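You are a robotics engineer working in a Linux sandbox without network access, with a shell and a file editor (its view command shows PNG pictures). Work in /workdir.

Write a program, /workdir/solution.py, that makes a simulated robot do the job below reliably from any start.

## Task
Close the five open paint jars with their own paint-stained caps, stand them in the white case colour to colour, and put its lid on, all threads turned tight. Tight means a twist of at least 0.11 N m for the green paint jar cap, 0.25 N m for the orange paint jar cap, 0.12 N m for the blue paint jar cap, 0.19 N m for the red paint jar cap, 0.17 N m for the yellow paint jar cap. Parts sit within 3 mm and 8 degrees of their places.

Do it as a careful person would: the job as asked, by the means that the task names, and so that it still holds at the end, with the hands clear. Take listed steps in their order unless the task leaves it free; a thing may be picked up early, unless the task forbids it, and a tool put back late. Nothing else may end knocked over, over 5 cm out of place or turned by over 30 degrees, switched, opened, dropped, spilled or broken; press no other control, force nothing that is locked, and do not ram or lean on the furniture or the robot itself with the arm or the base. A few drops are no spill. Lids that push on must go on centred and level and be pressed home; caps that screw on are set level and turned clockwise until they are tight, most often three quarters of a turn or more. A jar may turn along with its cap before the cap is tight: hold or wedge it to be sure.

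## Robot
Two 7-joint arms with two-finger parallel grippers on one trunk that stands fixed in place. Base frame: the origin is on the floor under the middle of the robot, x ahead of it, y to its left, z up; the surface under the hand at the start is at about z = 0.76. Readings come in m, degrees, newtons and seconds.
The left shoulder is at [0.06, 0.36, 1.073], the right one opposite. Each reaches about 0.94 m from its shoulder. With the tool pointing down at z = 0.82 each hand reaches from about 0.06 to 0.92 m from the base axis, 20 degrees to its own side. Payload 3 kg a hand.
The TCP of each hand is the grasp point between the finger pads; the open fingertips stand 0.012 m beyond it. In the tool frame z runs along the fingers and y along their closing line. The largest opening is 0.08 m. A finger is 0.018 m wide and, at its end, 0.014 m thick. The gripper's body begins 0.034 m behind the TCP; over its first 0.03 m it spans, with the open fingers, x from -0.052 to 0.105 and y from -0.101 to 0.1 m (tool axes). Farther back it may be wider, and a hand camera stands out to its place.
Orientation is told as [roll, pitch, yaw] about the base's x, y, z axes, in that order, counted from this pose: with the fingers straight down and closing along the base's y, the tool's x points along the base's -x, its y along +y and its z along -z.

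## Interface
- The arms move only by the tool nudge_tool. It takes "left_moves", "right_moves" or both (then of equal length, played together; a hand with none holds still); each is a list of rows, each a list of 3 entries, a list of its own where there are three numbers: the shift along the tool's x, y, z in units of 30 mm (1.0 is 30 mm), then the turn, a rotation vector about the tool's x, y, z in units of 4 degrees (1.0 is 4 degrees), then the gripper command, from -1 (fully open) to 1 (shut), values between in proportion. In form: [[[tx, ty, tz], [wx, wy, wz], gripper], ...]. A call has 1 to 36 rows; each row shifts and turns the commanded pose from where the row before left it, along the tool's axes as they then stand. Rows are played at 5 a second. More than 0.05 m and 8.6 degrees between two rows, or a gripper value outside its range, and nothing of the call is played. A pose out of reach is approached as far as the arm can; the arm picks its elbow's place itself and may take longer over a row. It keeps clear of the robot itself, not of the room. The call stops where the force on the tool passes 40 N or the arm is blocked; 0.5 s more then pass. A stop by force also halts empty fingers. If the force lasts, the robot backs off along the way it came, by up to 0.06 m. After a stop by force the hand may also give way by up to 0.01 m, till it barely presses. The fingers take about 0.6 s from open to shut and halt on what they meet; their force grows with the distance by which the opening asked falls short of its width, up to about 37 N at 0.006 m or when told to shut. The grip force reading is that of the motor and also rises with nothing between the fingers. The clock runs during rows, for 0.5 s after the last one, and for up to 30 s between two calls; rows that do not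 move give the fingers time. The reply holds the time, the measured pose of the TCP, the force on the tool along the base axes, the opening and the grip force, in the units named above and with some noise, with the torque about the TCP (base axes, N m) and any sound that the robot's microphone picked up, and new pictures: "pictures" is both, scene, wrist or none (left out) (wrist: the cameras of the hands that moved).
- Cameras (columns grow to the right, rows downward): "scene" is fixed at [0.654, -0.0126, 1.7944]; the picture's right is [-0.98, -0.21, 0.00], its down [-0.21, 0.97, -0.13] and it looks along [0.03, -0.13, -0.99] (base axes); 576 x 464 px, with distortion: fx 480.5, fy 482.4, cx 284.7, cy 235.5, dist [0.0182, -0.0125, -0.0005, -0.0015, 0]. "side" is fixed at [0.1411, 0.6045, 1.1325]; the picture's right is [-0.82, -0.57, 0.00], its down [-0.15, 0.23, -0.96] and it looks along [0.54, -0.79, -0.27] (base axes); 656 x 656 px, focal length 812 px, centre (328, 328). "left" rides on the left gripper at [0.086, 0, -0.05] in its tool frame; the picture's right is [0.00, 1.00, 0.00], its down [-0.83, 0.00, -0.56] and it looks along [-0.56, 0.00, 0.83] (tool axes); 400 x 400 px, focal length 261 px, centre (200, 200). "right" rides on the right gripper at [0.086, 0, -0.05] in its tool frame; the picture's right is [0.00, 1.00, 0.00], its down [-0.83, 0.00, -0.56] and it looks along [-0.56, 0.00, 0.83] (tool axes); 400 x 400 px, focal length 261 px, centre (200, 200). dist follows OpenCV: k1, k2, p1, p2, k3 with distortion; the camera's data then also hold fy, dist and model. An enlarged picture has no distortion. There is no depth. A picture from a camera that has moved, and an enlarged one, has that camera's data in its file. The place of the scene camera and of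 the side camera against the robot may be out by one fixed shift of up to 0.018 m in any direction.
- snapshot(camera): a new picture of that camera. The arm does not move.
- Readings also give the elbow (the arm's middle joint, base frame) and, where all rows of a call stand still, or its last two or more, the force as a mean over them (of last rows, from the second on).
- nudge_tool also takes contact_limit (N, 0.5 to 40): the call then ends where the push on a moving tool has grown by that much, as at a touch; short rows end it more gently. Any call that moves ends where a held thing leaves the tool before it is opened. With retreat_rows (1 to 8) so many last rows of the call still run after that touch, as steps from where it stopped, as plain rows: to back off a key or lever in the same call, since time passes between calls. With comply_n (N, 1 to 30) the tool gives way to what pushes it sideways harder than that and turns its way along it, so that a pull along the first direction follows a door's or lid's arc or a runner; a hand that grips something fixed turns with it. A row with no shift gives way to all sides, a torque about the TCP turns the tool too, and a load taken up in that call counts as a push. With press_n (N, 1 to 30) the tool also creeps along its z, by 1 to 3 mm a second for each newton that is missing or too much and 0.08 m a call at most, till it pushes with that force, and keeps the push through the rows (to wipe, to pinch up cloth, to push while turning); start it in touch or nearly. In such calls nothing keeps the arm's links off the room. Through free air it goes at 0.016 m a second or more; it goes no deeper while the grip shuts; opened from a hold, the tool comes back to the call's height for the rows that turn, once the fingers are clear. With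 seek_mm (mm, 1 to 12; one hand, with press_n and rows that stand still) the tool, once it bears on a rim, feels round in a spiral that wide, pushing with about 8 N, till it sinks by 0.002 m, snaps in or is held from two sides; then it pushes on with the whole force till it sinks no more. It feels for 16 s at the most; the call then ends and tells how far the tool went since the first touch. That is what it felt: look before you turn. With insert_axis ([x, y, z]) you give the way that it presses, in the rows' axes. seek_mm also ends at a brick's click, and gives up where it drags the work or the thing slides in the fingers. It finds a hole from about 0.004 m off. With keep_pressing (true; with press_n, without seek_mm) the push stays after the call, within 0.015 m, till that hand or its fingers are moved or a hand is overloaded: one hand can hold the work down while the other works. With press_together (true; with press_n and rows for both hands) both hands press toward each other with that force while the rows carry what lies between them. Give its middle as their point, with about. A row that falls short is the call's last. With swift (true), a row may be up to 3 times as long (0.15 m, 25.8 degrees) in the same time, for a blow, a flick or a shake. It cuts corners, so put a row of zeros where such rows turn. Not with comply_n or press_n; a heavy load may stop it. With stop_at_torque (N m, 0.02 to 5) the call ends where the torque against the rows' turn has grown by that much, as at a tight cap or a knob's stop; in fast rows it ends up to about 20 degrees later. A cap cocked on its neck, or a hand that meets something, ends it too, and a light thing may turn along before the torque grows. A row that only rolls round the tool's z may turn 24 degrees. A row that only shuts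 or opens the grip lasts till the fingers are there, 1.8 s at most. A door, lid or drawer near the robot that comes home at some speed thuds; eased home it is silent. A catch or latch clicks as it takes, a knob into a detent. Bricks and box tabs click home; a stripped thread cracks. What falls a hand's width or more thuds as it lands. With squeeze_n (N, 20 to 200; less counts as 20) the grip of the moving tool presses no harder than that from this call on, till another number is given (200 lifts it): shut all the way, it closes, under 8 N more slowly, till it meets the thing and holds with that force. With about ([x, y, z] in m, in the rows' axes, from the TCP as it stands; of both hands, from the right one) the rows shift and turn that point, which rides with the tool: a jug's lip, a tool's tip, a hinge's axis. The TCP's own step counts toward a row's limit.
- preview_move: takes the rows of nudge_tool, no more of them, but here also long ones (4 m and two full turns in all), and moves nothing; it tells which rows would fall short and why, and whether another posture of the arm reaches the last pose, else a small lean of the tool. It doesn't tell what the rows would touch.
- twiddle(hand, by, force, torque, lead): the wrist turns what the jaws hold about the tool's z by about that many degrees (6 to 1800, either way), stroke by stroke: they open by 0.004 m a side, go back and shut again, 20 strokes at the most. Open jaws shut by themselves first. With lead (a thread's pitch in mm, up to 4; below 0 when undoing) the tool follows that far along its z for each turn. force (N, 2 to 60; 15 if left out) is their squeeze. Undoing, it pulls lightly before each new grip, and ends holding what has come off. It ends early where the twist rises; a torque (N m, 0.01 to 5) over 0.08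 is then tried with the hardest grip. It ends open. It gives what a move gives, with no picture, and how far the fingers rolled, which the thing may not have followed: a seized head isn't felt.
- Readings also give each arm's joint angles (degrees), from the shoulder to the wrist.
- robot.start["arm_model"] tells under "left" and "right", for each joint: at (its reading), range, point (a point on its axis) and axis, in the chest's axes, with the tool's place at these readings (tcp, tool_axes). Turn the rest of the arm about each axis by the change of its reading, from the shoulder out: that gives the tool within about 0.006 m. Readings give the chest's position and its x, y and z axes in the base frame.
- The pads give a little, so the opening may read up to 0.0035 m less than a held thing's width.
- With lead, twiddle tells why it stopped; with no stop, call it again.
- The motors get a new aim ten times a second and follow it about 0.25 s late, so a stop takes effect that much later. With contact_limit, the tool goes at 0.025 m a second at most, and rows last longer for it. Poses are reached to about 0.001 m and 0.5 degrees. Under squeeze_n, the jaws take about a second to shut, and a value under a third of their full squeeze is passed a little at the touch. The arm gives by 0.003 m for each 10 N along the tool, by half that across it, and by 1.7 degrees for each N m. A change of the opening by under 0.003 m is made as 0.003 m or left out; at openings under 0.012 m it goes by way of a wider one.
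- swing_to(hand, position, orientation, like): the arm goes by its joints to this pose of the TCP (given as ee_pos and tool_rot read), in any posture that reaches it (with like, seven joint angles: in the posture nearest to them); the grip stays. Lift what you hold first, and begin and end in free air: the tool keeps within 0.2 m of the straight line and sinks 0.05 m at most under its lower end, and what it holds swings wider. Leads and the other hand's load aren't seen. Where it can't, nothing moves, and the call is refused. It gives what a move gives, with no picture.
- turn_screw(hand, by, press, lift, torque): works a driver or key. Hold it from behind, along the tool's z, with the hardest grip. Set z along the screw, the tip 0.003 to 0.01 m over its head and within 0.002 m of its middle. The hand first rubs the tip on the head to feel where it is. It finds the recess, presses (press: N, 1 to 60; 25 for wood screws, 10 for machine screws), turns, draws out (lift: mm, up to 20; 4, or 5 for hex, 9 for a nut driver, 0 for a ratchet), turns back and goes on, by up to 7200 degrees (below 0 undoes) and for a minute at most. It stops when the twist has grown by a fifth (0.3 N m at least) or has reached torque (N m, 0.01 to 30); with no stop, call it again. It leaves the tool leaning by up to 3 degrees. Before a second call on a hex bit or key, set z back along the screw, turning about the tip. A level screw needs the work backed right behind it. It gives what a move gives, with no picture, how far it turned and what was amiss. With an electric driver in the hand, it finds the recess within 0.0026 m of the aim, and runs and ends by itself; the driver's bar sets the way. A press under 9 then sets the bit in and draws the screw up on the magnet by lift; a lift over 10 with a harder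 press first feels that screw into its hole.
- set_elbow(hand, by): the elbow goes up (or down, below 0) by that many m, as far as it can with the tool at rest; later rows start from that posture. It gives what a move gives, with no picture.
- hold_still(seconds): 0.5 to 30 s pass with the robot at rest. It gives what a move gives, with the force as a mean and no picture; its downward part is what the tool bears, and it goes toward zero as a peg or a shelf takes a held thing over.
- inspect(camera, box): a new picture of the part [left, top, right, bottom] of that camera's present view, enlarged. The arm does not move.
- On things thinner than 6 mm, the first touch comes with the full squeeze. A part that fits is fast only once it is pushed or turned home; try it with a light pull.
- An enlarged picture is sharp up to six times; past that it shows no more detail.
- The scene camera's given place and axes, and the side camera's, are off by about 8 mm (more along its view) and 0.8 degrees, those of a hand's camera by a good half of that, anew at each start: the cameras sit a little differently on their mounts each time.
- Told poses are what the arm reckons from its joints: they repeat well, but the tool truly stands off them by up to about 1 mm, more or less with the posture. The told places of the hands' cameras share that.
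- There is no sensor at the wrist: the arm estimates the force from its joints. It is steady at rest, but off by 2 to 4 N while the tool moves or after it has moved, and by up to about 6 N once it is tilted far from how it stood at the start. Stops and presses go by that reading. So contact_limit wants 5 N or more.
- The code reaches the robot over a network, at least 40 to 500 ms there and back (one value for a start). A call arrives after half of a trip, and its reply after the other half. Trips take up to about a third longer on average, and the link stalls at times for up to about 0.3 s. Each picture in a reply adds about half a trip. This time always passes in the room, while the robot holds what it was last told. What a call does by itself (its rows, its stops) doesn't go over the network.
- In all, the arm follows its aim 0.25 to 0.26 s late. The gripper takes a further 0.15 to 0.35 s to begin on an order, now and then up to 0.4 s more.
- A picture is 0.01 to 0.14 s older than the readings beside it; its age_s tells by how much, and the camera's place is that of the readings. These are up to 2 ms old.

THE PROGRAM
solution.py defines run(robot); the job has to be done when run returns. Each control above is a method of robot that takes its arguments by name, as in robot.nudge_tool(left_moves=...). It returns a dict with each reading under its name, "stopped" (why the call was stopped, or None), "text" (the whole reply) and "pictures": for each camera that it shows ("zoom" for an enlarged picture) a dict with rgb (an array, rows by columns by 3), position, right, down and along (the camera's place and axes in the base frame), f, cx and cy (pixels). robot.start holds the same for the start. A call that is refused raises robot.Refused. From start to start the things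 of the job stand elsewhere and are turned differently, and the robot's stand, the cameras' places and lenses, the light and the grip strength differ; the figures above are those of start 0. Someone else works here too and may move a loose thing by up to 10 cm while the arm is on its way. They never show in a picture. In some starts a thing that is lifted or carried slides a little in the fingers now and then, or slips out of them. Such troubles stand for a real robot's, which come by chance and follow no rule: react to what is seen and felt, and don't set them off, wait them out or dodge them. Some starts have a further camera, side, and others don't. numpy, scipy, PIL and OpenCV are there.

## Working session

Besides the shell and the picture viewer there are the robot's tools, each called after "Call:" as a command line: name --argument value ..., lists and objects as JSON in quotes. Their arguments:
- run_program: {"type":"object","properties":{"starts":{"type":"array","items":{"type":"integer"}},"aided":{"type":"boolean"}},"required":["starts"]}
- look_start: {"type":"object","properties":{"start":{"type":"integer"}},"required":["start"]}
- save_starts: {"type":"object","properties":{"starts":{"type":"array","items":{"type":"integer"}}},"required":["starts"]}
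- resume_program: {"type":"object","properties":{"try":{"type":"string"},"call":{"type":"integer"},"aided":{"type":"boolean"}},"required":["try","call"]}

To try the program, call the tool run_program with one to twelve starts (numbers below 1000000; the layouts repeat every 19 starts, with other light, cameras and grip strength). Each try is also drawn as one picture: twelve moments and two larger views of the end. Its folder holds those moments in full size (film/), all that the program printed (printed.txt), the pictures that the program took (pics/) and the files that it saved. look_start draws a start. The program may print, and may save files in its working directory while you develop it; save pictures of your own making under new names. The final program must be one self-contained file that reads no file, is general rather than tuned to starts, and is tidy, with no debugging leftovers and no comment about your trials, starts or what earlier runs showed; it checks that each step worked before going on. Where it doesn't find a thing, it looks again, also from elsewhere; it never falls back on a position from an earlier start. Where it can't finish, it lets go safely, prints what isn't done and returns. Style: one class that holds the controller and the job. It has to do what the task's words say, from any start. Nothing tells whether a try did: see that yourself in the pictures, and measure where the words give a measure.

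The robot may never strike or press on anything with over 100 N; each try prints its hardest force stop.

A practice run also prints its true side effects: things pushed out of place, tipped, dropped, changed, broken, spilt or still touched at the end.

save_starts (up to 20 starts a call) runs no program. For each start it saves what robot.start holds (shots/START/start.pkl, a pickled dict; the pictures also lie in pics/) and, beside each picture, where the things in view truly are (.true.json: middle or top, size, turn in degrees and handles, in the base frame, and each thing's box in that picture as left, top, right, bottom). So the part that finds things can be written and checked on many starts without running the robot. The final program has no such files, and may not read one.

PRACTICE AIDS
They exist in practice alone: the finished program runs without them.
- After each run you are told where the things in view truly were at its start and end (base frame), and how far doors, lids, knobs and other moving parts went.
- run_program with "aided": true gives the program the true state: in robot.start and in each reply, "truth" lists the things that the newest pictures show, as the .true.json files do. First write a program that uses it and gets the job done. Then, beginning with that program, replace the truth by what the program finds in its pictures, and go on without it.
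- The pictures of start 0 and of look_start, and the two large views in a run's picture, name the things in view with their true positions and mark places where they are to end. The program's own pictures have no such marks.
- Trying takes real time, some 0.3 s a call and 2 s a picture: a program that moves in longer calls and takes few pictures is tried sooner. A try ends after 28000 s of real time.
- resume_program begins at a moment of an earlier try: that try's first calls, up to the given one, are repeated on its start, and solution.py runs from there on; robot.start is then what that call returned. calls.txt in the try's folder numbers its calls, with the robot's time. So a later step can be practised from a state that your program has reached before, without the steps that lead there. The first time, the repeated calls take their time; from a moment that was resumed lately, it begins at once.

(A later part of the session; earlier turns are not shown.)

```bash
cd /workdir && ls -la . dev runs | head -120 && cat dev/a1.py
```

```text
.:
total 36
drwxr-xr-x  7 agent agent 4096 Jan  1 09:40 .
drwxr-xr-x 22 root  root  4096 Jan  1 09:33 ..
drwxr-xr-x  2 agent agent 4096 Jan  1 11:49 dev
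drwxr-xr-x  2 agent agent 4096 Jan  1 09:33 pics
drwxr-xr-x 30 agent agent 4096 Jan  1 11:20 runs
drwxr-xr-x 21 agent agent 4096 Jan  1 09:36 shots
-rw-r--r--  1 agent agent 6618 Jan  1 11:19 solution.py
drwxr-xr-x  3 agent agent 4096 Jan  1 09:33 start0

dev:
total 15552
drwxr-xr-x 2 agent agent    4096 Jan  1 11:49 .
drwxr-xr-x 7 agent agent    4096 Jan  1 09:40 ..
-rw-r--r-- 1 agent agent   18836 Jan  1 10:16 a1.py
-rw-r--r-- 1 agent agent    3378 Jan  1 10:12 ba.pkl
-rw-r--r-- 1 agent agent    3151 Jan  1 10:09 ba1.py
-rw-r--r-- 1 agent agent    3178 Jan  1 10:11 ba2.py
-rw-r--r-- 1 agent agent    5091 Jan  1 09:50 base.py
-rw-r--r-- 1 agent agent    2193 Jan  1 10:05 c1.py
-rw-r--r-- 1 agent agent     844 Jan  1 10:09 crops.py
-rw-r--r-- 1 agent agent    1236 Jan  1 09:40 e1.py
-rw-r--r-- 1 agent agent    1165 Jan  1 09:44 e2.py
-rw-r--r-- 1 agent agent    2492 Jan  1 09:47 e3.py
-rw-r--r-- 1 agent agent     831 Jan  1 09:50 e4.py
-rw-r--r-- 1 agent agent    1255 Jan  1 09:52 e5.py
-rw-r--r-- 1 agent agent    1886 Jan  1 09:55 e6.py
-rw-r--r-- 1 agent agent     765 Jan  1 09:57 e7.py
-rw-r--r-- 1 agent agent    2144 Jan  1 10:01 e8.py
-rw-r--r-- 1 agent agent    1527 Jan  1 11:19 e9.py
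-rw-r--r-- 1 agent agent    1289 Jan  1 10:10 f1.py
-rw-r--r-- 1 agent agent    3548 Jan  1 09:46 g1.py
-rw-r--r-- 1 agent agent    1331 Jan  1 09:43 k1.py
-rw-r--r-- 1 agent agent     969 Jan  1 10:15 k2.py
-rw-r--r-- 1 agent agent 2469612 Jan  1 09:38 m_scene_0.png
-rw-r--r-- 1 agent agent 2612756 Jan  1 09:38 m_scene_1.png
-rw-r--r-- 1 agent agent 3012135 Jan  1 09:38 m_scene_2.png
-rw-r--r-- 1 agent agent     592 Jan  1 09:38 mont.py
-rw-r--r-- 1 agent agent     614 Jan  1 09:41 mt.py
-rw-r--r-- 1 agent agent    1000 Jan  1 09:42 ortho.py
-rw-r--r-- 1 agent agent     495 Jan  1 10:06 sheet.py
-rw-r--r-- 1 agent agent     765 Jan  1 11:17 show.py
-rw-r--r-- 1 agent agent     736 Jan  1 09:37 summ.py
-rw-r--r-- 1 agent agent     802 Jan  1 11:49 t1.py
-rw-r--r-- 1 agent agent    1332 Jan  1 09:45 tri.py
-rw-r--r-- 1 agent agent 3398229 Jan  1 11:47 v.png
-rw-r--r-- 1 agent agent 2792872 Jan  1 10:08 v1.png
-rw-r--r-- 1 agent agent    8777 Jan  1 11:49 vis.py
-rw-r--r-- 1 agent agent 1477585 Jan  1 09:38 z1.png

runs:
total 120
drwxr-xr-x 30 agent agent 4096 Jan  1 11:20 .
drwxr-xr-x  7 agent agent 4096 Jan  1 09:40 ..
drwxr-xr-x  4 agent agent 4096 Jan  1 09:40 002_start0
drwxr-xr-x  4 agent agent 4096 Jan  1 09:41 003_start0
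drwxr-xr-x  4 agent agent 4096 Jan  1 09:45 004_start1
drwxr-xr-x  4 agent agent 4096 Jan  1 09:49 005_start1
drwxr-xr-x  4 agent agent 4096 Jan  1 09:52 006_start1
drwxr-xr-x  4 agent agent 4096 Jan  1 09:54 007_start1
drwxr-xr-x  4 agent agent 4096 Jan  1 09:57 008_start1
drwxr-xr-x  4 agent agent 4096 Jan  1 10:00 009_start1
drwxr-xr-x  4 agent agent 4096 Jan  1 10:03 010_start1
drwxr-xr-x  4 agent agent 4096 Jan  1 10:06 011_start21
drwxr-xr-x  4 agent agent 4096 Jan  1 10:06 011_start23
drwxr-xr-x  4 agent agent 4096 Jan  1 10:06 011_start24
drwxr-xr-x  4 agent agent 4096 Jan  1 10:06 011_start27
drwxr-xr-x  4 agent agent 4096 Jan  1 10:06 011_start31
drwxr-xr-x  4 agent agent 4096 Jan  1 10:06 011_start33
drwxr-xr-x  4 agent agent 4096 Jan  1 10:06 011_start37
drwxr-xr-x  4 agent agent 4096 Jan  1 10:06 011_start38
drwxr-xr-x  4 agent agent 4096 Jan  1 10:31 012_start0
drwxr-xr-x  4 agent agent 4096 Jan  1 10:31 012_start1
drwxr-xr-x  4 agent agent 4096 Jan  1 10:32 012_start2
drwxr-xr-x  4 agent agent 4096 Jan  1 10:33 012_start3
drwxr-xr-x  4 agent agent 4096 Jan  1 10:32 012_start4
drwxr-xr-x  4 agent agent 4096 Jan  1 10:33 012_start5
drwxr-xr-x  4 agent agent 4096 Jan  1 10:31 012_start6
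drwxr-xr-x  4 agent agent 4096 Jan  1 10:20 012_start7
drwxr-xr-x  4 agent agent 4096 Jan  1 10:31 012_start8
drwxr-xr-x  4 agent agent 4096 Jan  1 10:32 012_start9
drwxr-xr-x  4 agent agent 4096 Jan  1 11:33 013_start0
import warnings; warnings.filterwarnings('ignore')
import numpy as np, cv2, pickle, itertools
from scipy.spatial.transform import Rotation as Rot
COL=('orange','blue','red','yellow','green')
UP=np.array([0,0,1.]); R0=np.diag([-1.,1,-1]); CAM=np.array([0.086,0,-0.05]); TABLE=0.76
def turn(ax,d): return Rot.from_euler(ax,d,degrees=True).as_matrix()
def down(yaw=0,tilt=0): return turn('z',yaw)@turn('y',tilt)@R0
def wrap(a,p=360): return (a+p/2)%p-p/2
def at(xy,z): return np.array([xy[0],xy[1],z])
def boxpts(x,y,z,d):
    g=[np.linspace(a,b,max(2,int((b-a)/d)+1)) for a,b in(x,y,z)]
    P=np.stack(np.meshgrid(*g,indexing='ij'),-1).reshape(-1,3); m=np.zeros(len(P),bool)
    for i,(a,b) in enumerate((x,y,z)): m|=np.isclose(P[:,i],a)|np.isclose(P[:,i],b)
    return P[m]
BODY=boxpts((-0.02,0.02),(-0.102,0.102),(-0.09,-0.034),0.01); BODY[:,0]*=1+(-0.034-BODY[:,2])/0.086*0.55
BODY=np.r_[BODY,boxpts((-0.054,-0.03),(-0.02,0.02),(-0.086,-0.048),0.012),boxpts((0.07,0.104),(-0.015,0.015),(-0.085,-0.05),0.012)]
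def fingers(w):
    F=boxpts((-0.009,0.009),(0,0.014),(-0.034,0.012),0.0045); F[:,1]*=1+np.clip(-0.008-F[:,2],0,1)/0.026*0.85; F[:,1]+=w/2
    return np.r_[F,F*[1,-1,1]]
def cyl(P,c,r,h):
    a=np.linalg.norm(P[:,:2]-c[:2],axis=1)-r; b=P[:,2]-0.76-h
    return np.where((a>0)|(b>0),np.hypot(np.maximum(a,0),np.maximum(b,0)),np.maximum(a,b)).min()
class Job:
    def __init__(s,r):
        s.r=r; s.now=r.start; s.g={'left':-1.,'right':-1.}; s.T={}; s.data=[]; s.note(r.start); s.tag=''
        ch=np.array(r.start['chest position']); s.arm={}
        for h in s.g:
            m=r.start['arm_model'][h]; ax=np.array(m['axis'])
            s.arm[h]=(np.array(m['at']),np.array(m['range']),np.array(m['point'])+ch,ax/np.linalg.norm(ax,axis=1)[:,None],np.array(m['tcp'])+ch,Rot.from_matrix(np.array(m['tool_axes']).T).as_matrix())
    def note(s,o):
        if 'left_ee_pos' in o: s.now=o
        s.seen=[]
        for x in o.get('truth') or []:
            old=s.T.get(x['name']); s.T[x['name']]=x; s.seen.append(x['name'])
        if o.get('stopped') and 'changed by as much' not in o['stopped']: print('  STOP',s.tag,o.get('time'),o['stopped'])
        for k in o:
            if 'sound' in k: print('  SOUND',s.tag,o.get('time'),o[k])
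        return o
    def fk(s,h,q):
        q0,rng,pt,ax,p0,Ra=s.arm[h]; R=np.eye(3); t=np.zeros(3); P=[];A=[]
        Rs=Rot.from_rotvec(ax*np.radians(np.asarray(q)-q0)[:,None]).as_matrix()
        for i in range(7):
            P.append(R@pt[i]+t);A.append(R@ax[i]); t=t+R@(pt[i]-Rs[i]@pt[i]); R=R@Rs[i]
        return R@p0+t,R@Ra,np.array(P),np.array(A)
    def ik(s,h,p,R,q):
        q=np.array(q,float); rng=s.arm[h][1]
        for k in range(60):
            p1,R1,P,A=s.fk(h,q); e=np.r_[p-p1,0.3*Rot.from_matrix(R@R1.T).as_rotvec()]
            if np.linalg.norm(e)<2e-4: return q
            J=np.r_[np.cross(A,p1-P).T,0.3*A.T]; dq=np.degrees(J.T@np.linalg.solve(J@J.T+1e-4*np.eye(6),e))
            q=np.clip(q+dq*min(1,15/np.abs(dq).max()),rng[:,0]+5,rng[:,1]-5)
    def posture(s,h,p,yaw,tilt=0):
        sd=1 if h=='right' else -1; b=np.degrees(np.arctan2(sd*p[1]+0.36,p[0]-0.06))
        return s.ik(h,p,down(yaw,tilt),[b,25,0,115,0,40,b-sd*yaw])
    def pose(s,h): return np.array(s.now[h+'_ee_pos']),turn('xyz',s.now[h+'_tool_rot'])@R0
    def angles(s,h):
        R=s.pose(h)[1]; q=list(s.now[h+'_joint angles']); sd=1 if h=='right' else -1
        Rn=s.fk(h,q[:6]+[0])[1]; ref=np.degrees(np.arctan2(-Rn[0,1],Rn[1,1]))-sd*q[6]
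        return ref+wrap(np.degrees(np.arctan2(-R[0,1],R[1,1]))-ref),np.degrees(np.arctan2(R[2,0],-R[2,2]))
    def play(s,h,poses,**kw):
        p,R=s.pose(h); rows=[]
        for p1,R1 in poses:
            rows.append([(R.T@(p1-p)/0.03).tolist(),(Rot.from_matrix(R.T@R1).as_rotvec(degrees=True)/4).tolist(),s.g[h]]); p,R=p1,R1
        for i in range(0,len(rows),36):
            o=s.note(s.r.nudge_tool(**{h+'_moves':rows[i:i+36]},**kw))
            if o['stopped']: break
        return o['stopped']
    def move(s,h,p=None,R=None,step=0.03,**kw):
        p0,Ra=s.pose(h); p=p0 if p is None else np.asarray(p,float); R=Ra if R is None else R
        w=Rot.from_matrix(Ra.T@R).as_rotvec(); n=max(1,int(np.ceil(max(np.linalg.norm(p-p0)/step,np.degrees(np.linalg.norm(w))/7))))
        return s.play(h,[(p0+(p-p0)*t,Ra@Rot.from_rotvec(w*t).as_matrix()) for t in np.arange(1,n+1)/n],**kw)
    def travel(s,h,p,yaw,tilt=0,height=0.90,step=0.04):
        a=np.r_[s.pose(h)[0],s.angles(h)]; b=np.r_[p,yaw,tilt]; poses=[]
        for w in (np.r_[a[:2],max(a[2],height),a[3:]],np.r_[b[:2],max(b[2],height),b[3:]],b):
            n=int(np.ceil(max(np.linalg.norm((w-a)[:3])/step,np.linalg.norm((w-a)[3:])/7.3)))
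            for t in np.arange(1,n+1)/max(n,1):
                v=a+(w-a)*t; poses.append((v[:3],down(*v[3:])))
            a=w
        st=s.play(h,poses)
        e=np.linalg.norm(s.pose(h)[0]-p)
        if e>0.002 or abs(s.angles(h)[0]-yaw)>2: print('  travel off',s.tag,h,round(e,4),yaw,s.angles(h),s.now[h+'_joint angles'])
        if st: raise RuntimeError(st)
    def swing(s,h,p,R,seed):
        q=s.ik(h,p,R,seed)
        o=s.note(s.r.swing_to(hand=h,position=list(map(float,p)),orientation=Rot.from_matrix(R@R0).as_euler('xyz',degrees=True).tolist(),like=q.tolist()))
        if o['stopped']: raise RuntimeError(o['stopped'])
    def upright(s,h,p,yaw=0): s.swing(h,np.array(p),down(yaw),s.posture(h,np.array(p),yaw))
    def jaws(s,h,w,**kw):
        s.g[h]=float(np.clip(1-w/0.04,-1,1)); s.note(s.r.nudge_tool(**{h+'_moves':[[[0,0,0],[0,0,0],s.g[h]]]},**kw)); return s.now[h+'_gripper_width']
    def look(s,h,tag,P=None,half=0.03):
        p,R=s.pose(h) if h!='scene' else (None,None)
        if P is None: c=s.note(s.r.snapshot(camera=h))['pictures'][h]
        else:
            d=turn('xyz',[-34.2,0,90]).T@(R.T@(P-p)-CAM); u=200+260.9*d[:2]/d[2]; k=min(199,max(34,260.9*half/d[2])); u=np.clip(u,k,400-k)
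            c=s.note(s.r.inspect(camera=h,box=np.r_[u-k,u+k].tolist()))['pictures']['zoom']
        c=dict(c); c['rgb']=cv2.imencode('.png',c['rgb'])[1]
        s.data.append(dict(tag=tag,col=s.tag,h=h,cam=c,p=p,R=R,w=s.now.get(h+'_gripper_width'),T={k:v for k,v in s.T.items() if 'paint' in k},seen=s.seen,t=s.now['time']))
    def P(s,n): return np.array(s.T[n]['centre'])
    def held(s,h,n,tag,half=0.035):
        p,R=s.pose(h); s.look(h,tag,p+R@[0,0,0.008 if 'cap' in n else 0.015],half)
        v=R.T@(s.P(n)-p); print('   ',tag,n,'t',s.now['time'],np.round(v*1000,1),'tilt',s.T[n]['tilt'],'w',s.now[h+'_gripper_width'],'' if n in s.seen else 'UNSEEN')
        if s.now[h+'_gripper_width']<0.02: raise RuntimeError('lost '+n)
        return v
    def aim(s,h,P,dist,yaw,tilt):
        R=down(yaw,tilt); return P-dist*R@[-0.562,0,0.827]-R@CAM
    def park(s,h):
        s.travel(h,np.array([0.40,0.36 if h=='left' else -0.36,0.98]),0 if h=='left' else 60,height=0.93)
    def survey(s):
        s.tag='survey'
        for h,spots in(('left',((0.68,0.22),(0.48,0.14),(0.42,0.34))),('right',((0.42,-0.25),(0.42,0.02),(0.66,-0.02),(0.68,-0.28)))):
            for i,xy in enumerate(spots):
                s.travel(h,s.aim(h,at(xy,TABLE),0.37,0,25),0,25); s.look(h,f'S{h[0]}{i}')
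            if h=='left': s.park(h)
        c=at(np.mean([s.P(k+' paint jar cap') for k in COL],0),TABLE)
        for i,opts in enumerate(([(0,10)],[(90,5),(110,15),(130,20)],[(180,10),(180,20),(180,35)],[(180,55)],[(-70,5),(-50,5),(-35,0)])):
            for yaw,tilt in opts:
                p=s.aim('right',c,0.26,yaw,tilt)
                if s.posture('right',p+[0.01,0,0],yaw,tilt) is not None:
                    s.travel('right',p,yaw,tilt,0.93); s.look('right',f'C{i}'); s.look('right',f'Cz{i}',c,0.075); print('view',i,yaw,tilt,p.round(3)); break
        s.o=s.P('clay saucer')-[0.701,-0.355,0.767]; s.st=np.array([s.P('red paint jar')[0]-0.22,-0.03])
    def obst(s,P):
        P=P-s.o; q=(P[:,:2]-[0.797,-0.325])@turn('z',-10)[:2,:2]; a=np.stack([-q[:,0],q[:,1],P[:,2]-0.825],1)
        box=np.where((a>0).any(1),np.linalg.norm(np.maximum(a,0),axis=1),a.max(1)).min()
        t=np.linspace(0,0.15,20); C=np.array([0.724,-0.359,0.7916])-np.outer(t,[0.99,0.12,0.06]); r=np.interp(t,[0,0.022,0.04,0.06],[0.002,0.009,0.015,0.018])
        return min(box,(np.linalg.norm(P[:,None]-C,axis=2)-r).min(),cyl(P,np.array([0.68,-0.33]),0.012,0.037),cyl(P,np.array([0.701,-0.355]),0.048,0.014),cyl(P,np.array([0.863,-0.30]),0.02,0.025))
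    def tcp(s,c,yaw,tilt):
        R=down(yaw,tilt); t=np.radians(tilt); p=at(c,TABLE+0.003+0.012*np.cos(t)+0.009*abs(np.sin(t))); p[:2]-=R[:2,2]/np.cos(t)*(p[2]-0.768); return p,R
    def plan(s,todo):
        C={k:s.P(k+' paint jar cap') for k in todo}; rad={k:0.0165 if k=='blue' else 0.015 for k in todo}; res={k:[] for k in todo}
        for k in todo:
            F=fingers(2*rad[k]+0.006)
            for yaw in range(-90,201,10):
                for tilt in range(0,46,5):
                    p,R=s.tcp(C[k],yaw,tilt); w=p-0.207*R[:,2]-[0.06,-0.36,1.073]; ww=w-R[:,2]*(w@R[:,2]); w=w-0.088*ww/np.linalg.norm(ww)
                    if np.linalg.norm(w)>0.712: continue
                    PF=F@R.T+p; PB=BODY@R.T+p
                    res[k].append((yaw,tilt,min(s.obst(np.r_[PF,PB]),PB[:,2].min()-0.768,0.012-abs(tilt-20)*2e-5),{j:cyl(PF,C[j],rad[j],0.012) for j in todo if j!=k}))
        best=[]
        for order in itertools.permutations(todo):
            sc=[max((min([r[2]]+[2*r[3][j] for j in order[i+1:]]),r[0],r[1]) for r in res[k]) for i,k in enumerate(order)]
            best.append((sorted(a[0] for a in sc),order[0],sc[0]))
        return max(best)[1:]
    def flip(s,k,yaw,tilt):
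        cap=k+' paint jar cap'; d=0.033 if k=='blue' else 0.03
        s.jaws('right',d+0.007)
        for i in range(3):
            c=s.P(cap); p,R=s.tcp(c,yaw,tilt); s.travel('right',p+0.04*UP,yaw,tilt,0.91 if i==0 else 0.82); s.look('right','cap_up',c,0.035)
            if np.linalg.norm(s.P(cap)-c)<0.003: break
            print('  MOVED',cap,c,s.P(cap)); raise RuntimeError('moved')
        s.move('right',p+0.012*UP,R); st=s.move('right',p,R,step=0.004,contact_limit=6); print('    down',(s.pose('right')[0]-p).round(4),bool(st))
        s.jaws('right',0,squeeze_n=20); v=s.held('right',cap,'up_gripped')
        s.travel('right',at(s.st+[0.05,-0.12],0.93),90,min(tilt,20),0.90,0.03)
        H=at(s.st,0.915); Rh=turn('x',90)@down(90,tilt)
        s.swing('right',H-Rh@v+0.03*UP,Rh,[20,5,10,158,112,60,-160]); s.move('right',H-Rh@v,Rh); v=s.held('right',cap,'up_station')
        H=s.P(cap); Rl=turn('x',-90)@R0
        s.jaws('left',d+0.014); s.swing('left',H+[0,0.08,0.05],Rl,[8,17,25,152,121,78,-83]); s.move('left',H+[0,0.04,0],Rl); s.look('left','offered',H,0.04)
        s.move('left',H+[0,0.008,0],Rl,step=0.006,contact_limit=6); s.jaws('left',0,squeeze_n=20); s.jaws('right',d+0.014)
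        s.move('right',s.pose('right')[0]+[0,-0.07,0.0]); s.upright('right',[0.42,-0.30,0.96],90)
        s.upright('left',at(s.st,0.90),0); s.move('left',at(s.st,0.795),R0); s.held('left',cap,'left_cap')
        s.move('left',at(s.st,0.768),R0,step=0.003,contact_limit=5); print('    set',s.pose('left')[0]); s.jaws('left',d+0.014); s.move('left',at(s.st,0.83),R0); s.look('left','cap_set',at(s.st,0.766),0.04); print('    cap set',s.P(cap)-at(s.st,0.766)); s.park('left')
    def take(s,n,z,tag,w,yaw):
        s.jaws('right',w); c=s.P(n)
        for i in range(3):
            s.travel('right',at(c,z+0.04),yaw,0,0.88 if i==0 else 0.85); s.look('right',tag,c,0.04)
            if np.linalg.norm(s.P(n)-c)<0.003: break
            print('  MOVED',n,c,s.P(n)); c=s.P(n)
        s.move('right',at(c,z+0.02),down(yaw)); st=s.move('right',at(c,z),down(yaw),step=0.005,contact_limit=6); s.jaws('right',0,squeeze_n=200)
    def close(s,k):
        cap=k+' paint jar cap'; jar=k+' paint jar'; d=0.033 if k=='blue' else 0.03
        j=s.P(jar); yaw=np.degrees(np.arctan2(j[1]+0.36,j[0]-0.06))+180
        s.take(cap,0.7735,'cap_down',d+0.014,150); s.held('right',cap,'down_gripped')
        for i in range(3):
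            s.travel('right',at(j,0.845),yaw,0,0.845,0.03); s.look('right','jar',j+[0,0,0.012],0.04)
            if np.linalg.norm(s.P(jar)-j)<0.003: break
            print('  MOVED',jar,j,s.P(jar)); j=s.P(jar)
        v=s.held('right',cap,'down_overjar'); R=down(yaw); p=j-R@v
        s.move('right',at(p,0.819),R); s.move('right',at(p,0.80),R,step=0.003,contact_limit=5); print('    on jar',s.pose('right')[0])
        s.note(s.r.nudge_tool(right_moves=[[[0,0,0],[0,0,3],1]]*23,press_n=15)); print('    screwed',s.pose('right')[0],s.angles('right'),s.now['right_wrist_torque'])
        s.move('right',s.pose('right')[0]+0.001*UP); s.jaws('right',d+0.008); s.travel('right',s.pose('right')[0],70,0,0.7); s.jaws('right',0); s.held('right',jar,'jar_gripped',0.045)
        print('    rel',(s.T[jar]['yaw']-s.T[cap]['yaw'])%360,s.T[cap]['foot_top_z'],s.T[jar]['foot_top_z'],s.P(jar)-j)
        s.tighten(k)
    def tighten(s,k):
        cap=k+' paint jar cap'; jar=k+' paint jar'; home=s.pose('right')[0]; H=at(s.st,0.88)
        s.travel('right',H+(home[2]-0.772)*UP,70,0,0.86,0.03); s.held('right',jar,'jar_station',0.045); H=s.P(jar)-0.007*UP
        Rl=turn('x',-90)@turn('z',-90)@R0; Rl=np.c_[[0,0,-1],[1,0,0],[0,-1,0]].astype(float)
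        s.jaws('left',0.05); s.swing('left',H+[0,0.12,0.07],Rl,[9,24,24,150,120,78,-178]); s.move('left',H+[0,0.05,0],Rl); s.look('left','jar_side',H+0.01*UP,0.05)
        s.move('left',H+[0,0.001,0],Rl,step=0.006,contact_limit=6); s.jaws('left',0,squeeze_n=200)
        for i in range(3):
            o=s.note(s.r.twiddle(hand='right',by=500,force=20,torque=0.33,lead=2.7)); print('    twiddle',o['time'],o.get('fingers rolled'),o.get('strokes'))
            if o['stopped'] and 'asked' in o['stopped']: break
        s.look('left','tight',H+0.015*UP,0.05); print('    rel',(s.T[jar]['yaw']-s.T[cap]['yaw'])%360,s.T[cap]['foot_top_z'],s.T[jar]['foot_top_z'])
        s.jaws('right',0,squeeze_n=200); s.jaws('left',0.05); s.move('left',H+[0,0.08,0],Rl); s.move('left',H+[0,0.16,0.07],Rl); s.upright('left',[0.40,0.36,0.98])
        s.travel('right',home+0.02*UP,70,0,0.86,0.03); s.held('right',jar,'jar_home',0.045); s.move('right',home-0.008*UP,down(70),step=0.004,contact_limit=5); s.jaws('right',0.044); s.move('right',at(home,0.86),down(70))
    def stow(s,k):
        cap=k+' paint jar cap'; jar=k+' paint jar'; t=s.T['paint case']; a=np.radians(t['yaw']); yaw=t['yaw']%180
        s.take(jar,0.8,'closed',0.046,yaw)
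        for i in range(3):
            t=s.T['paint case']; a=np.radians(t['yaw']); yaw=t['yaw']%180
            w=s.P('paint case')+np.array([np.cos(a),np.sin(a),0])*0.038*(2-('blue','green','yellow','orange','red').index(k))
            s.travel('right',at(w,0.865),yaw,0,0.865,0.03); s.look('right','well')
            if s.T['paint case']['centre']==t['centre']: break
            print('  MOVED case',t['centre'],s.T['paint case'])
        v=s.held('right',jar,'jar_well',0.045); R=down(yaw); p=w-R@v
        s.move('right',at(p,0.826),R); s.move('right',at(p,0.79),R,step=0.004,contact_limit=5); print('    in well',s.pose('right')[0])
        s.jaws('right',0.042); s.move('right',at(p,0.87),R); s.look('right','stowed'); print('    ',s.P(jar)-w,s.T[jar]['tilt'])
    def lid(s):
        n='paint case lid'; s.park('right'); s.jaws('left',0.08)
        cy=-(-s.T['paint case']['yaw']%180)
        for i in range(3):
            L=s.P(n); yaw=cy+wrap(s.T[n]['yaw']-cy,180); yaw+=180*(yaw<-170)-180*(yaw>60)
            s.travel('left',s.aim('left',at(L,0.78),0.22,wrap(yaw+90,180),15),wrap(yaw+90,180),15); s.look('left','lid_side')
            s.travel('left',at(L,0.90),yaw,0); s.look('left','lid_over')
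            if np.linalg.norm(s.P(n)-L)<0.003: break
            print('  MOVED',n,L,s.P(n))
        s.move('left',at(L,0.83),down(yaw)); s.look('left','lid_near'); s.move('left',at(L,0.797),down(yaw),step=0.008,contact_limit=6); s.jaws('left',0,squeeze_n=20); s.look('left','lid_gripped')
        c=s.P('paint case'); s.travel('left',at(c,0.865),cy,0,0.865,0.03); s.look('left','lid_carried'); p,R=s.pose('left'); v=R.T@(s.P(n)-p); print('    lid',v.round(4),s.T[n]['tilt'],s.T[n]['yaw'],cy,s.now['left_gripper_width'],s.P('paint case')-c)
        if s.now['left_gripper_width']<0.04: raise RuntimeError('lost lid')
        p=s.P('paint case')-R@v; s.move('left',at(p,0.85),down(cy)); s.move('left',at(p,0.79),down(cy),step=0.004,contact_limit=6); print('    lid touch',s.pose('left')[0])
        s.note(s.r.nudge_tool(left_moves=[[[0,0,0],[0,0,0],1]]*10,press_n=14)); print('    pressed',s.pose('left')[0]); s.move('left',s.pose('left')[0]+0.001*UP); s.jaws('left',0.075); s.move('left',at(p,0.90),down(cy)); s.look('left','lid_on')
        y=wrap(cy+90,180); s.travel('left',s.aim('left',at(c,0.78),0.22,y,15),y,15); s.look('left','lid_on_side'); s.park('left')
    def recover(s):
        s.look('scene','mishap')
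        for h in s.g: s.look(h,'mishap')
        print('   now',[(k,v['centre'],v['tilt']) for k,v in s.T.items() if 'paint' in k and (s.tag in k or 'case' in k)])
        for h,sd in(('left',1),('right',-1)):
            s.jaws(h,0.06); p,R=s.pose(h); s.move(h,p-0.05*R[:,2]+0.06*UP); s.upright(h,[0.40,0.36*sd,0.98],0 if sd>0 else 60)
        s.look('scene','mishap2')
        for i,xy in enumerate(((0.42,-0.25),(0.42,0.02),(0.66,-0.02),(0.68,-0.28))):
            s.travel('right',s.aim('right',at(xy,TABLE),0.37,0,25),0,25); s.look('right',f'M{i}')
        print('   now',[(k,v['centre'],v['tilt']) for k,v in s.T.items() if 'paint' in k and (s.tag in k or 'case' in k)])
    def run(s):
        s.survey(); todo=list(COL); done=[]; bad=0
        while todo and bad<4:
            try:
                k,(cl,yaw,tilt)=s.plan(todo); s.tag=k; print(k,round(cl,4),yaw,tilt,s.now['time'])
                t=s.T[k+' paint jar cap']
                if t['centre'][2]<0.7 or 20<t['tilt']<160 or s.T[k+' paint jar']['tilt']>20: print('give up',k); todo.remove(k); continue
                if t['centre'][2]>0.79: s.take(k+' paint jar',0.8,'closed',0.046,70); s.tighten(k)
                else:
                    if t['tilt']>90: s.flip(k,yaw,tilt)
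                    s.close(k)
                todo.remove(k); done.append(k)
            except (RuntimeError,s.r.Refused) as e: print('MISHAP',s.now['time'],e); bad+=1; s.recover()
        for k in done+['lid']:
            s.tag=k; print('stow',k,s.now['time'])
            for i in range(2):
                try:
                    if k=='lid': s.lid()
                    elif s.T[k+' paint jar']['tilt']<20: s.stow(k)
                    break
                except (RuntimeError,s.r.Refused) as e: print('MISHAP',s.now['time'],e); s.recover()
def run(robot):
    j=Job(robot)
    try: j.run()
    finally: pickle.dump(j.data,open('data.pkl','wb'))
```

```bash
cd /workdir && cat dev/vis.py && cat dev/show.py && cat dev/t1.py
```

```text
import itertools
from types import SimpleNamespace

import cv2
import numpy as np
from scipy import ndimage
from scipy.optimize import linear_sum_assignment
from scipy.spatial.transform import Rotation

TABLE = 0.76
UP = np.array([0.0, 0.0, 1.0])
TOOL_DOWN = np.diag([-1.0, 1.0, -1.0])
LENS = np.array([0.086, 0.0, -0.05])
LENS_AXES = Rotation.from_euler("xyz", [-34.2, 0, 90], degrees=True).as_matrix()
PAD = dict(tip=0.0100, back=0.0095, centre=(0.0425, 0.0))


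def turn(axes, degrees):
    return Rotation.from_euler(axes, degrees, degrees=True).as_matrix()


def down(yaw=0.0, tilt=0.0):
    """Orientation of a hand that points down; a positive tilt raises its camera."""
    return turn("yz", [tilt, yaw]) @ TOOL_DOWN


def wrap(angle, period=360):
    return (angle + period / 2) % period - period / 2


def at(place, z):
    return np.array([place[0], place[1], z])


def project(view, points):
    d = (points - view.origin) @ view.axes
    return view.centre + view.f * d[..., :2] / np.maximum(d[..., 2:], 1e-3)


def sample(image, uv):
    """Values of an image at pixel places of shape (rows, columns, 2); zero outside."""
    return cv2.remap(image, uv.astype(np.float32), None, cv2.INTER_LINEAR)


def thin_edges(rgb, blur):
    """Colour edges one pixel wide, as vectors of twice their angle that are at most 1 long."""
    r, g, b = np.moveaxis(np.log(cv2.GaussianBlur(rgb.astype(np.float32), (0, 0), blur) + 25), -1, 0)
    image = np.dstack([(r + g + b) / 3, 1.3 * (r - g), 1.3 * (b - (r + g) / 2)])
    gx, gy = (cv2.Sobel(image, -1, i, 1 - i, scale=blur / 8) for i in (1, 0))
    field = np.dstack([(gx * gx - gy * gy).sum(2), 2 * (gx * gy).sum(2)])
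    power = np.linalg.norm(field, axis=2) + 1e-12
    angle = np.arctan2(field[..., 1], field[..., 0]) / 2
    across = np.dstack([np.cos(angle), np.sin(angle)])
    grid = np.dstack(np.meshgrid(np.arange(rgb.shape[1]), np.arange(rgb.shape[0])))
    ridge = (power >= sample(power, grid + across)) & (power > sample(power, grid - across))
    noise = np.clip(25 * np.percentile(power, 25), 0.006 ** 2, 0.02 ** 2)
    return field * (ridge / (power + noise))[..., None].astype(np.float32)


def widen(field, sigma):
    field = cv2.GaussianBlur(field, (0, 0), sigma) * np.float32(2.5 * sigma)
    return field / np.maximum(1, np.linalg.norm(field, axis=2, keepdims=True))


def edges(view, sigma):
    sigma = round(max(sigma, 0.9), 1)
    if sigma not in view.cache:
        if "thin" not in view.cache:
            view.cache["thin"] = thin_edges(view.rgb, 1.0 if view.f < 500 else 1.4) * view.valid[..., None]
        view.cache[sigma] = widen(view.cache["thin"], sigma)
    return view.cache[sigma]


def segment(a, b, count=20):
    """Outline points of a straight edge: rows of place and direction."""
    a, b = np.array(a, float), np.array(b, float)
    return np.c_[np.linspace(a, b, count), np.tile((b - a) / np.linalg.norm(b - a), (count, 1))]


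def arc(radius, z, middle=0.0, half=np.pi, count=48, x=0.0):
    t = middle + np.linspace(-half, half, max(3, int(count * half / np.pi)), endpoint=half < np.pi)
    c, s, o = np.cos(t), np.sin(t), 0 * t
    return np.c_[x + radius * c, radius * s, z + o, -s, c, o]


def drum(eye, radius, low, high, bevel=0.0):
    """What is seen from `eye` of the outline of an upright cylinder."""
    middle = np.arctan2(eye[1], eye[0])
    half = np.arccos(min(1.0, radius / np.hypot(*eye[:2])))
    near, far = (high, low) if eye[2] > (low + high) / 2 else (low, high)
    parts = [arc(radius - bevel, near)]
    if half > 0.5:
        parts.append(arc(radius, far, middle, half))
        for t in (middle - half, middle + half):
            xy = radius * np.array([np.cos(t), np.sin(t)])
            parts.append(segment(at(xy, low), at(xy, high), max(3, int((high - low) / 0.003))))
    return np.vstack(parts)


def fit(views, outline, p, R, spread, grain=0.0004, frame=None):
    """Lay a model's outline on the pictures' edges.

    outline(eye) gives the outline in the model's axes, as seen from `eye` in those axes. `spread`
    is how far the pose may be out: three shifts (m) and three turns (degrees) in `frame`.
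    Returns the place, the axes and the share of the outline that lies on edges."""
    frame = np.eye(3) if frame is None else frame
    spread = np.r_[spread[:3], np.radians(spread[3:])]
    rng = np.random.default_rng(0)
    total, width = np.zeros(6), spread.copy()
    blur = max(grain, spread[:3].max() / 6)
    for stage in range(9):
        terms = []
        for view in views:
            shape = outline((view.origin - p) @ R)
            arm = shape[:, :3] @ R.T
            uv = project(view, p + arm)
            along = project(view, p + arm + 1e-4 * shape[:, 3:] @ R.T) - uv
            angle = 2 * np.arctan2(along[:, 1], along[:, 0])
            steps = [a + 0 * arm for a in frame.T] + [np.cross(a, arm) for a in frame.T]
            slope = np.array([project(view, p + arm + 1e-4 * s) - uv for s in steps]) / 1e-4
            field = edges(view, blur * view.f / np.linalg.norm(p - view.origin))
            shown = sample(view.valid, uv[None])[0]
            terms.append((field, uv, slope.reshape(6, -1), -np.c_[np.cos(angle), np.sin(angle)], shown.sum()))
        count = max(sum(term[4] for term in terms), 0.3 * sum(len(term[1]) for term in terms))

        def support(moves):
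            return sum(np.einsum("knc,nc->k", sample(field, uv + (moves @ slope).reshape(len(moves), -1, 2)), want)
                       for field, uv, slope, want, _ in terms) / count

        if stage == 8:
            return p, R, float(support(np.zeros((1, 6)))[0])
        best = np.zeros(6)
        for _ in range(3):
            moves = best + np.r_[np.zeros((1, 6)), rng.normal(size=(500 if stage else 2500, 6))] * width
            value = support(moves) - 0.01 * (((total + moves) / (spread + 1e-9)) ** 2).sum(1)
            elite = moves[np.argsort(value)[-12:]]
            best = elite[-1]
            width = 0.5 * width + 0.5 * np.minimum(width, np.sqrt(((elite - best) ** 2).mean(0)))
        total += best
        p, R = p + frame @ best[:3], Rotation.from_rotvec(frame @ best[3:]).as_matrix() @ R
        blur = max(grain, blur * 0.65)
        width = np.maximum(2 * width, spread * 0.3 * 0.6 ** stage)


def finger_corners(width):
    """Corners of the convex pieces of both fingers, in tool axes."""
    pieces = (((-0.001, 0.015, 0.0115), (-0.001, 0.015, -0.008)), ((0.003, 0.016, -0.006), (0.012, 0.028, -0.034)))
    return [np.array([[x, side * (width / 2 + y), z] for *ys, z in piece for y in ys for x in (-0.011, 0.0095)])
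            for side in (-1, 1) for piece in pieces]


def make_view(picture, p, mount, width):
    """A hand camera's picture with its true pose, and a mask of what the fingers leave free."""
    told = Rotation.from_matrix(np.c_[picture["right"], picture["down"], picture["along"]]).as_matrix()
    R = told @ LENS_AXES.T
    view = SimpleNamespace(rgb=picture["rgb"], f=picture["f"], origin=p + R @ mount[0], axes=R @ mount[1], p=p, R=R,
                           centre=np.array([picture["cx"], picture["cy"]]) - 0.5, cache={})
    valid = np.ones(view.rgb.shape[:2], np.uint8)
    for corners in finger_corners(width):
        cv2.fillConvexPoly(valid, cv2.convexHull(project(view, p + corners @ R.T).round().astype(np.int32)), 0)
    view.valid = cv2.erode(valid, np.ones((5, 5), np.uint8), borderValue=0).astype(np.float32)
    return view


def locate_lens(pictures):
    """The camera's true place and axes on the hand, from the dark pads of the open fingers."""
    rgb = np.max([cv2.GaussianBlur(picture["rgb"], (0, 0), 0.5) for picture in pictures], 0)
    view = SimpleNamespace(rgb=rgb, f=pictures[0]["f"], origin=LENS, axes=LENS_AXES, cache={},
                           centre=np.array([pictures[0]["cx"], pictures[0]["cy"]]) - 0.5,
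                           valid=np.ones(rgb.shape[:2], np.float32))
    grey = rgb.mean(2).astype(np.float32)
    pad = np.array([[0.009, 0.0425, 0.0], [0.009, -0.0425, 0.0]])
    dark = cv2.GaussianBlur(np.clip(0.6 - grey / np.median(grey), 0, 0.2), (0, 0), 12)
    shifts = np.array(list(itertools.product(*[np.arange(-0.018, 0.018, 0.00075)] * 3)))
    darkness = sample(dark, project(view, pad + shifts[:, None]).reshape(-1, 96, 2)).reshape(-1, 2)
    shift = shifts[darkness.sum(1).argmax()]
    tip, back = PAD['tip'], 0.04 + PAD['back']
    shape = np.vstack([segment(a, b) for s in (-1, 1) for a, b in (
        ((0.009, s * 0.0405, tip), (0.009, s * (back - 0.001), tip)), ((0.009, s * back, -0.003), (0.009, s * back, tip - 0.001)))])
    p, R, support = fit([view], lambda eye: shape, shift, np.eye(3), [0.001, 0.001, 0.001, 0, 0, 0.5], 0.0003, LENS_AXES)
    return ((LENS - p) @ R, R.T @ LENS_AXES), support, p - shift
import pickle,sys,cv2,numpy as np
def load(run):
    D=pickle.load(open(f'runs/{run}/data.pkl','rb'))
    for d in D: d['cam']['rgb']=cv2.imdecode(d['cam']['rgb'],1)
    return D
def sheet(items,cols=6,size=300,out='dev/v.png'):
    ims=[]
    for im,label in items:
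        k=size/max(im.shape[:2]); im=cv2.resize(im[:,:,::-1],None,fx=k,fy=k,interpolation=cv2.INTER_AREA); c=np.zeros((size,size,3),np.uint8); c[:im.shape[0],:im.shape[1]]=im[:size,:size]
        for i,t in enumerate(str(label).split('\n')): cv2.putText(c,t,(3,14+15*i),0,0.45,(0,0,0),3); cv2.putText(c,t,(3,14+15*i),0,0.45,(0,255,255),1)
        ims.append(c)
    while len(ims)%cols: ims.append(ims[0]*0)
    cv2.imwrite(out,np.vstack([np.hstack(ims[i:i+cols]) for i in range(0,len(ims),cols)]))
import sys,pickle,glob,time; sys.path.insert(0,'dev')
from vis import *
np.set_printoptions(precision=2,suppress=True,linewidth=160)
B=pickle.load(open('dev/ba.pkl','rb')); E=[]
for f in sorted(glob.glob('runs/011_*')):
    data,T=pickle.load(open(f+'/data.pkl','rb'))
    for i,h in enumerate(('right','left')):
        V=[d['cam'] for d in data if d['h']==h and d['tag']!='fing'][:4]; t=time.time()
        (C,A),sup,dp=locate_lens(V); m=B[f][1][i]
        Cb=LENS+LENS_AXES@m[:3]*1e-3; Ab=LENS_AXES@Rotation.from_rotvec(m[3:]*1e-3).as_matrix()
        X=np.array([0.009,0,0.005]); e=(Cb+Ab@(A.T@(X-C))-X)*1000
        if i==0: E.append(e)
        print(f[-7:],h,'sup %.2f'%sup,'refine',dp*1000,'lens',(C-LENS)*1000,'BA-fingers at the pads',e,'%.1fs'%(time.time()-t))
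print(np.mean(E,0),np.std(E,0))
```

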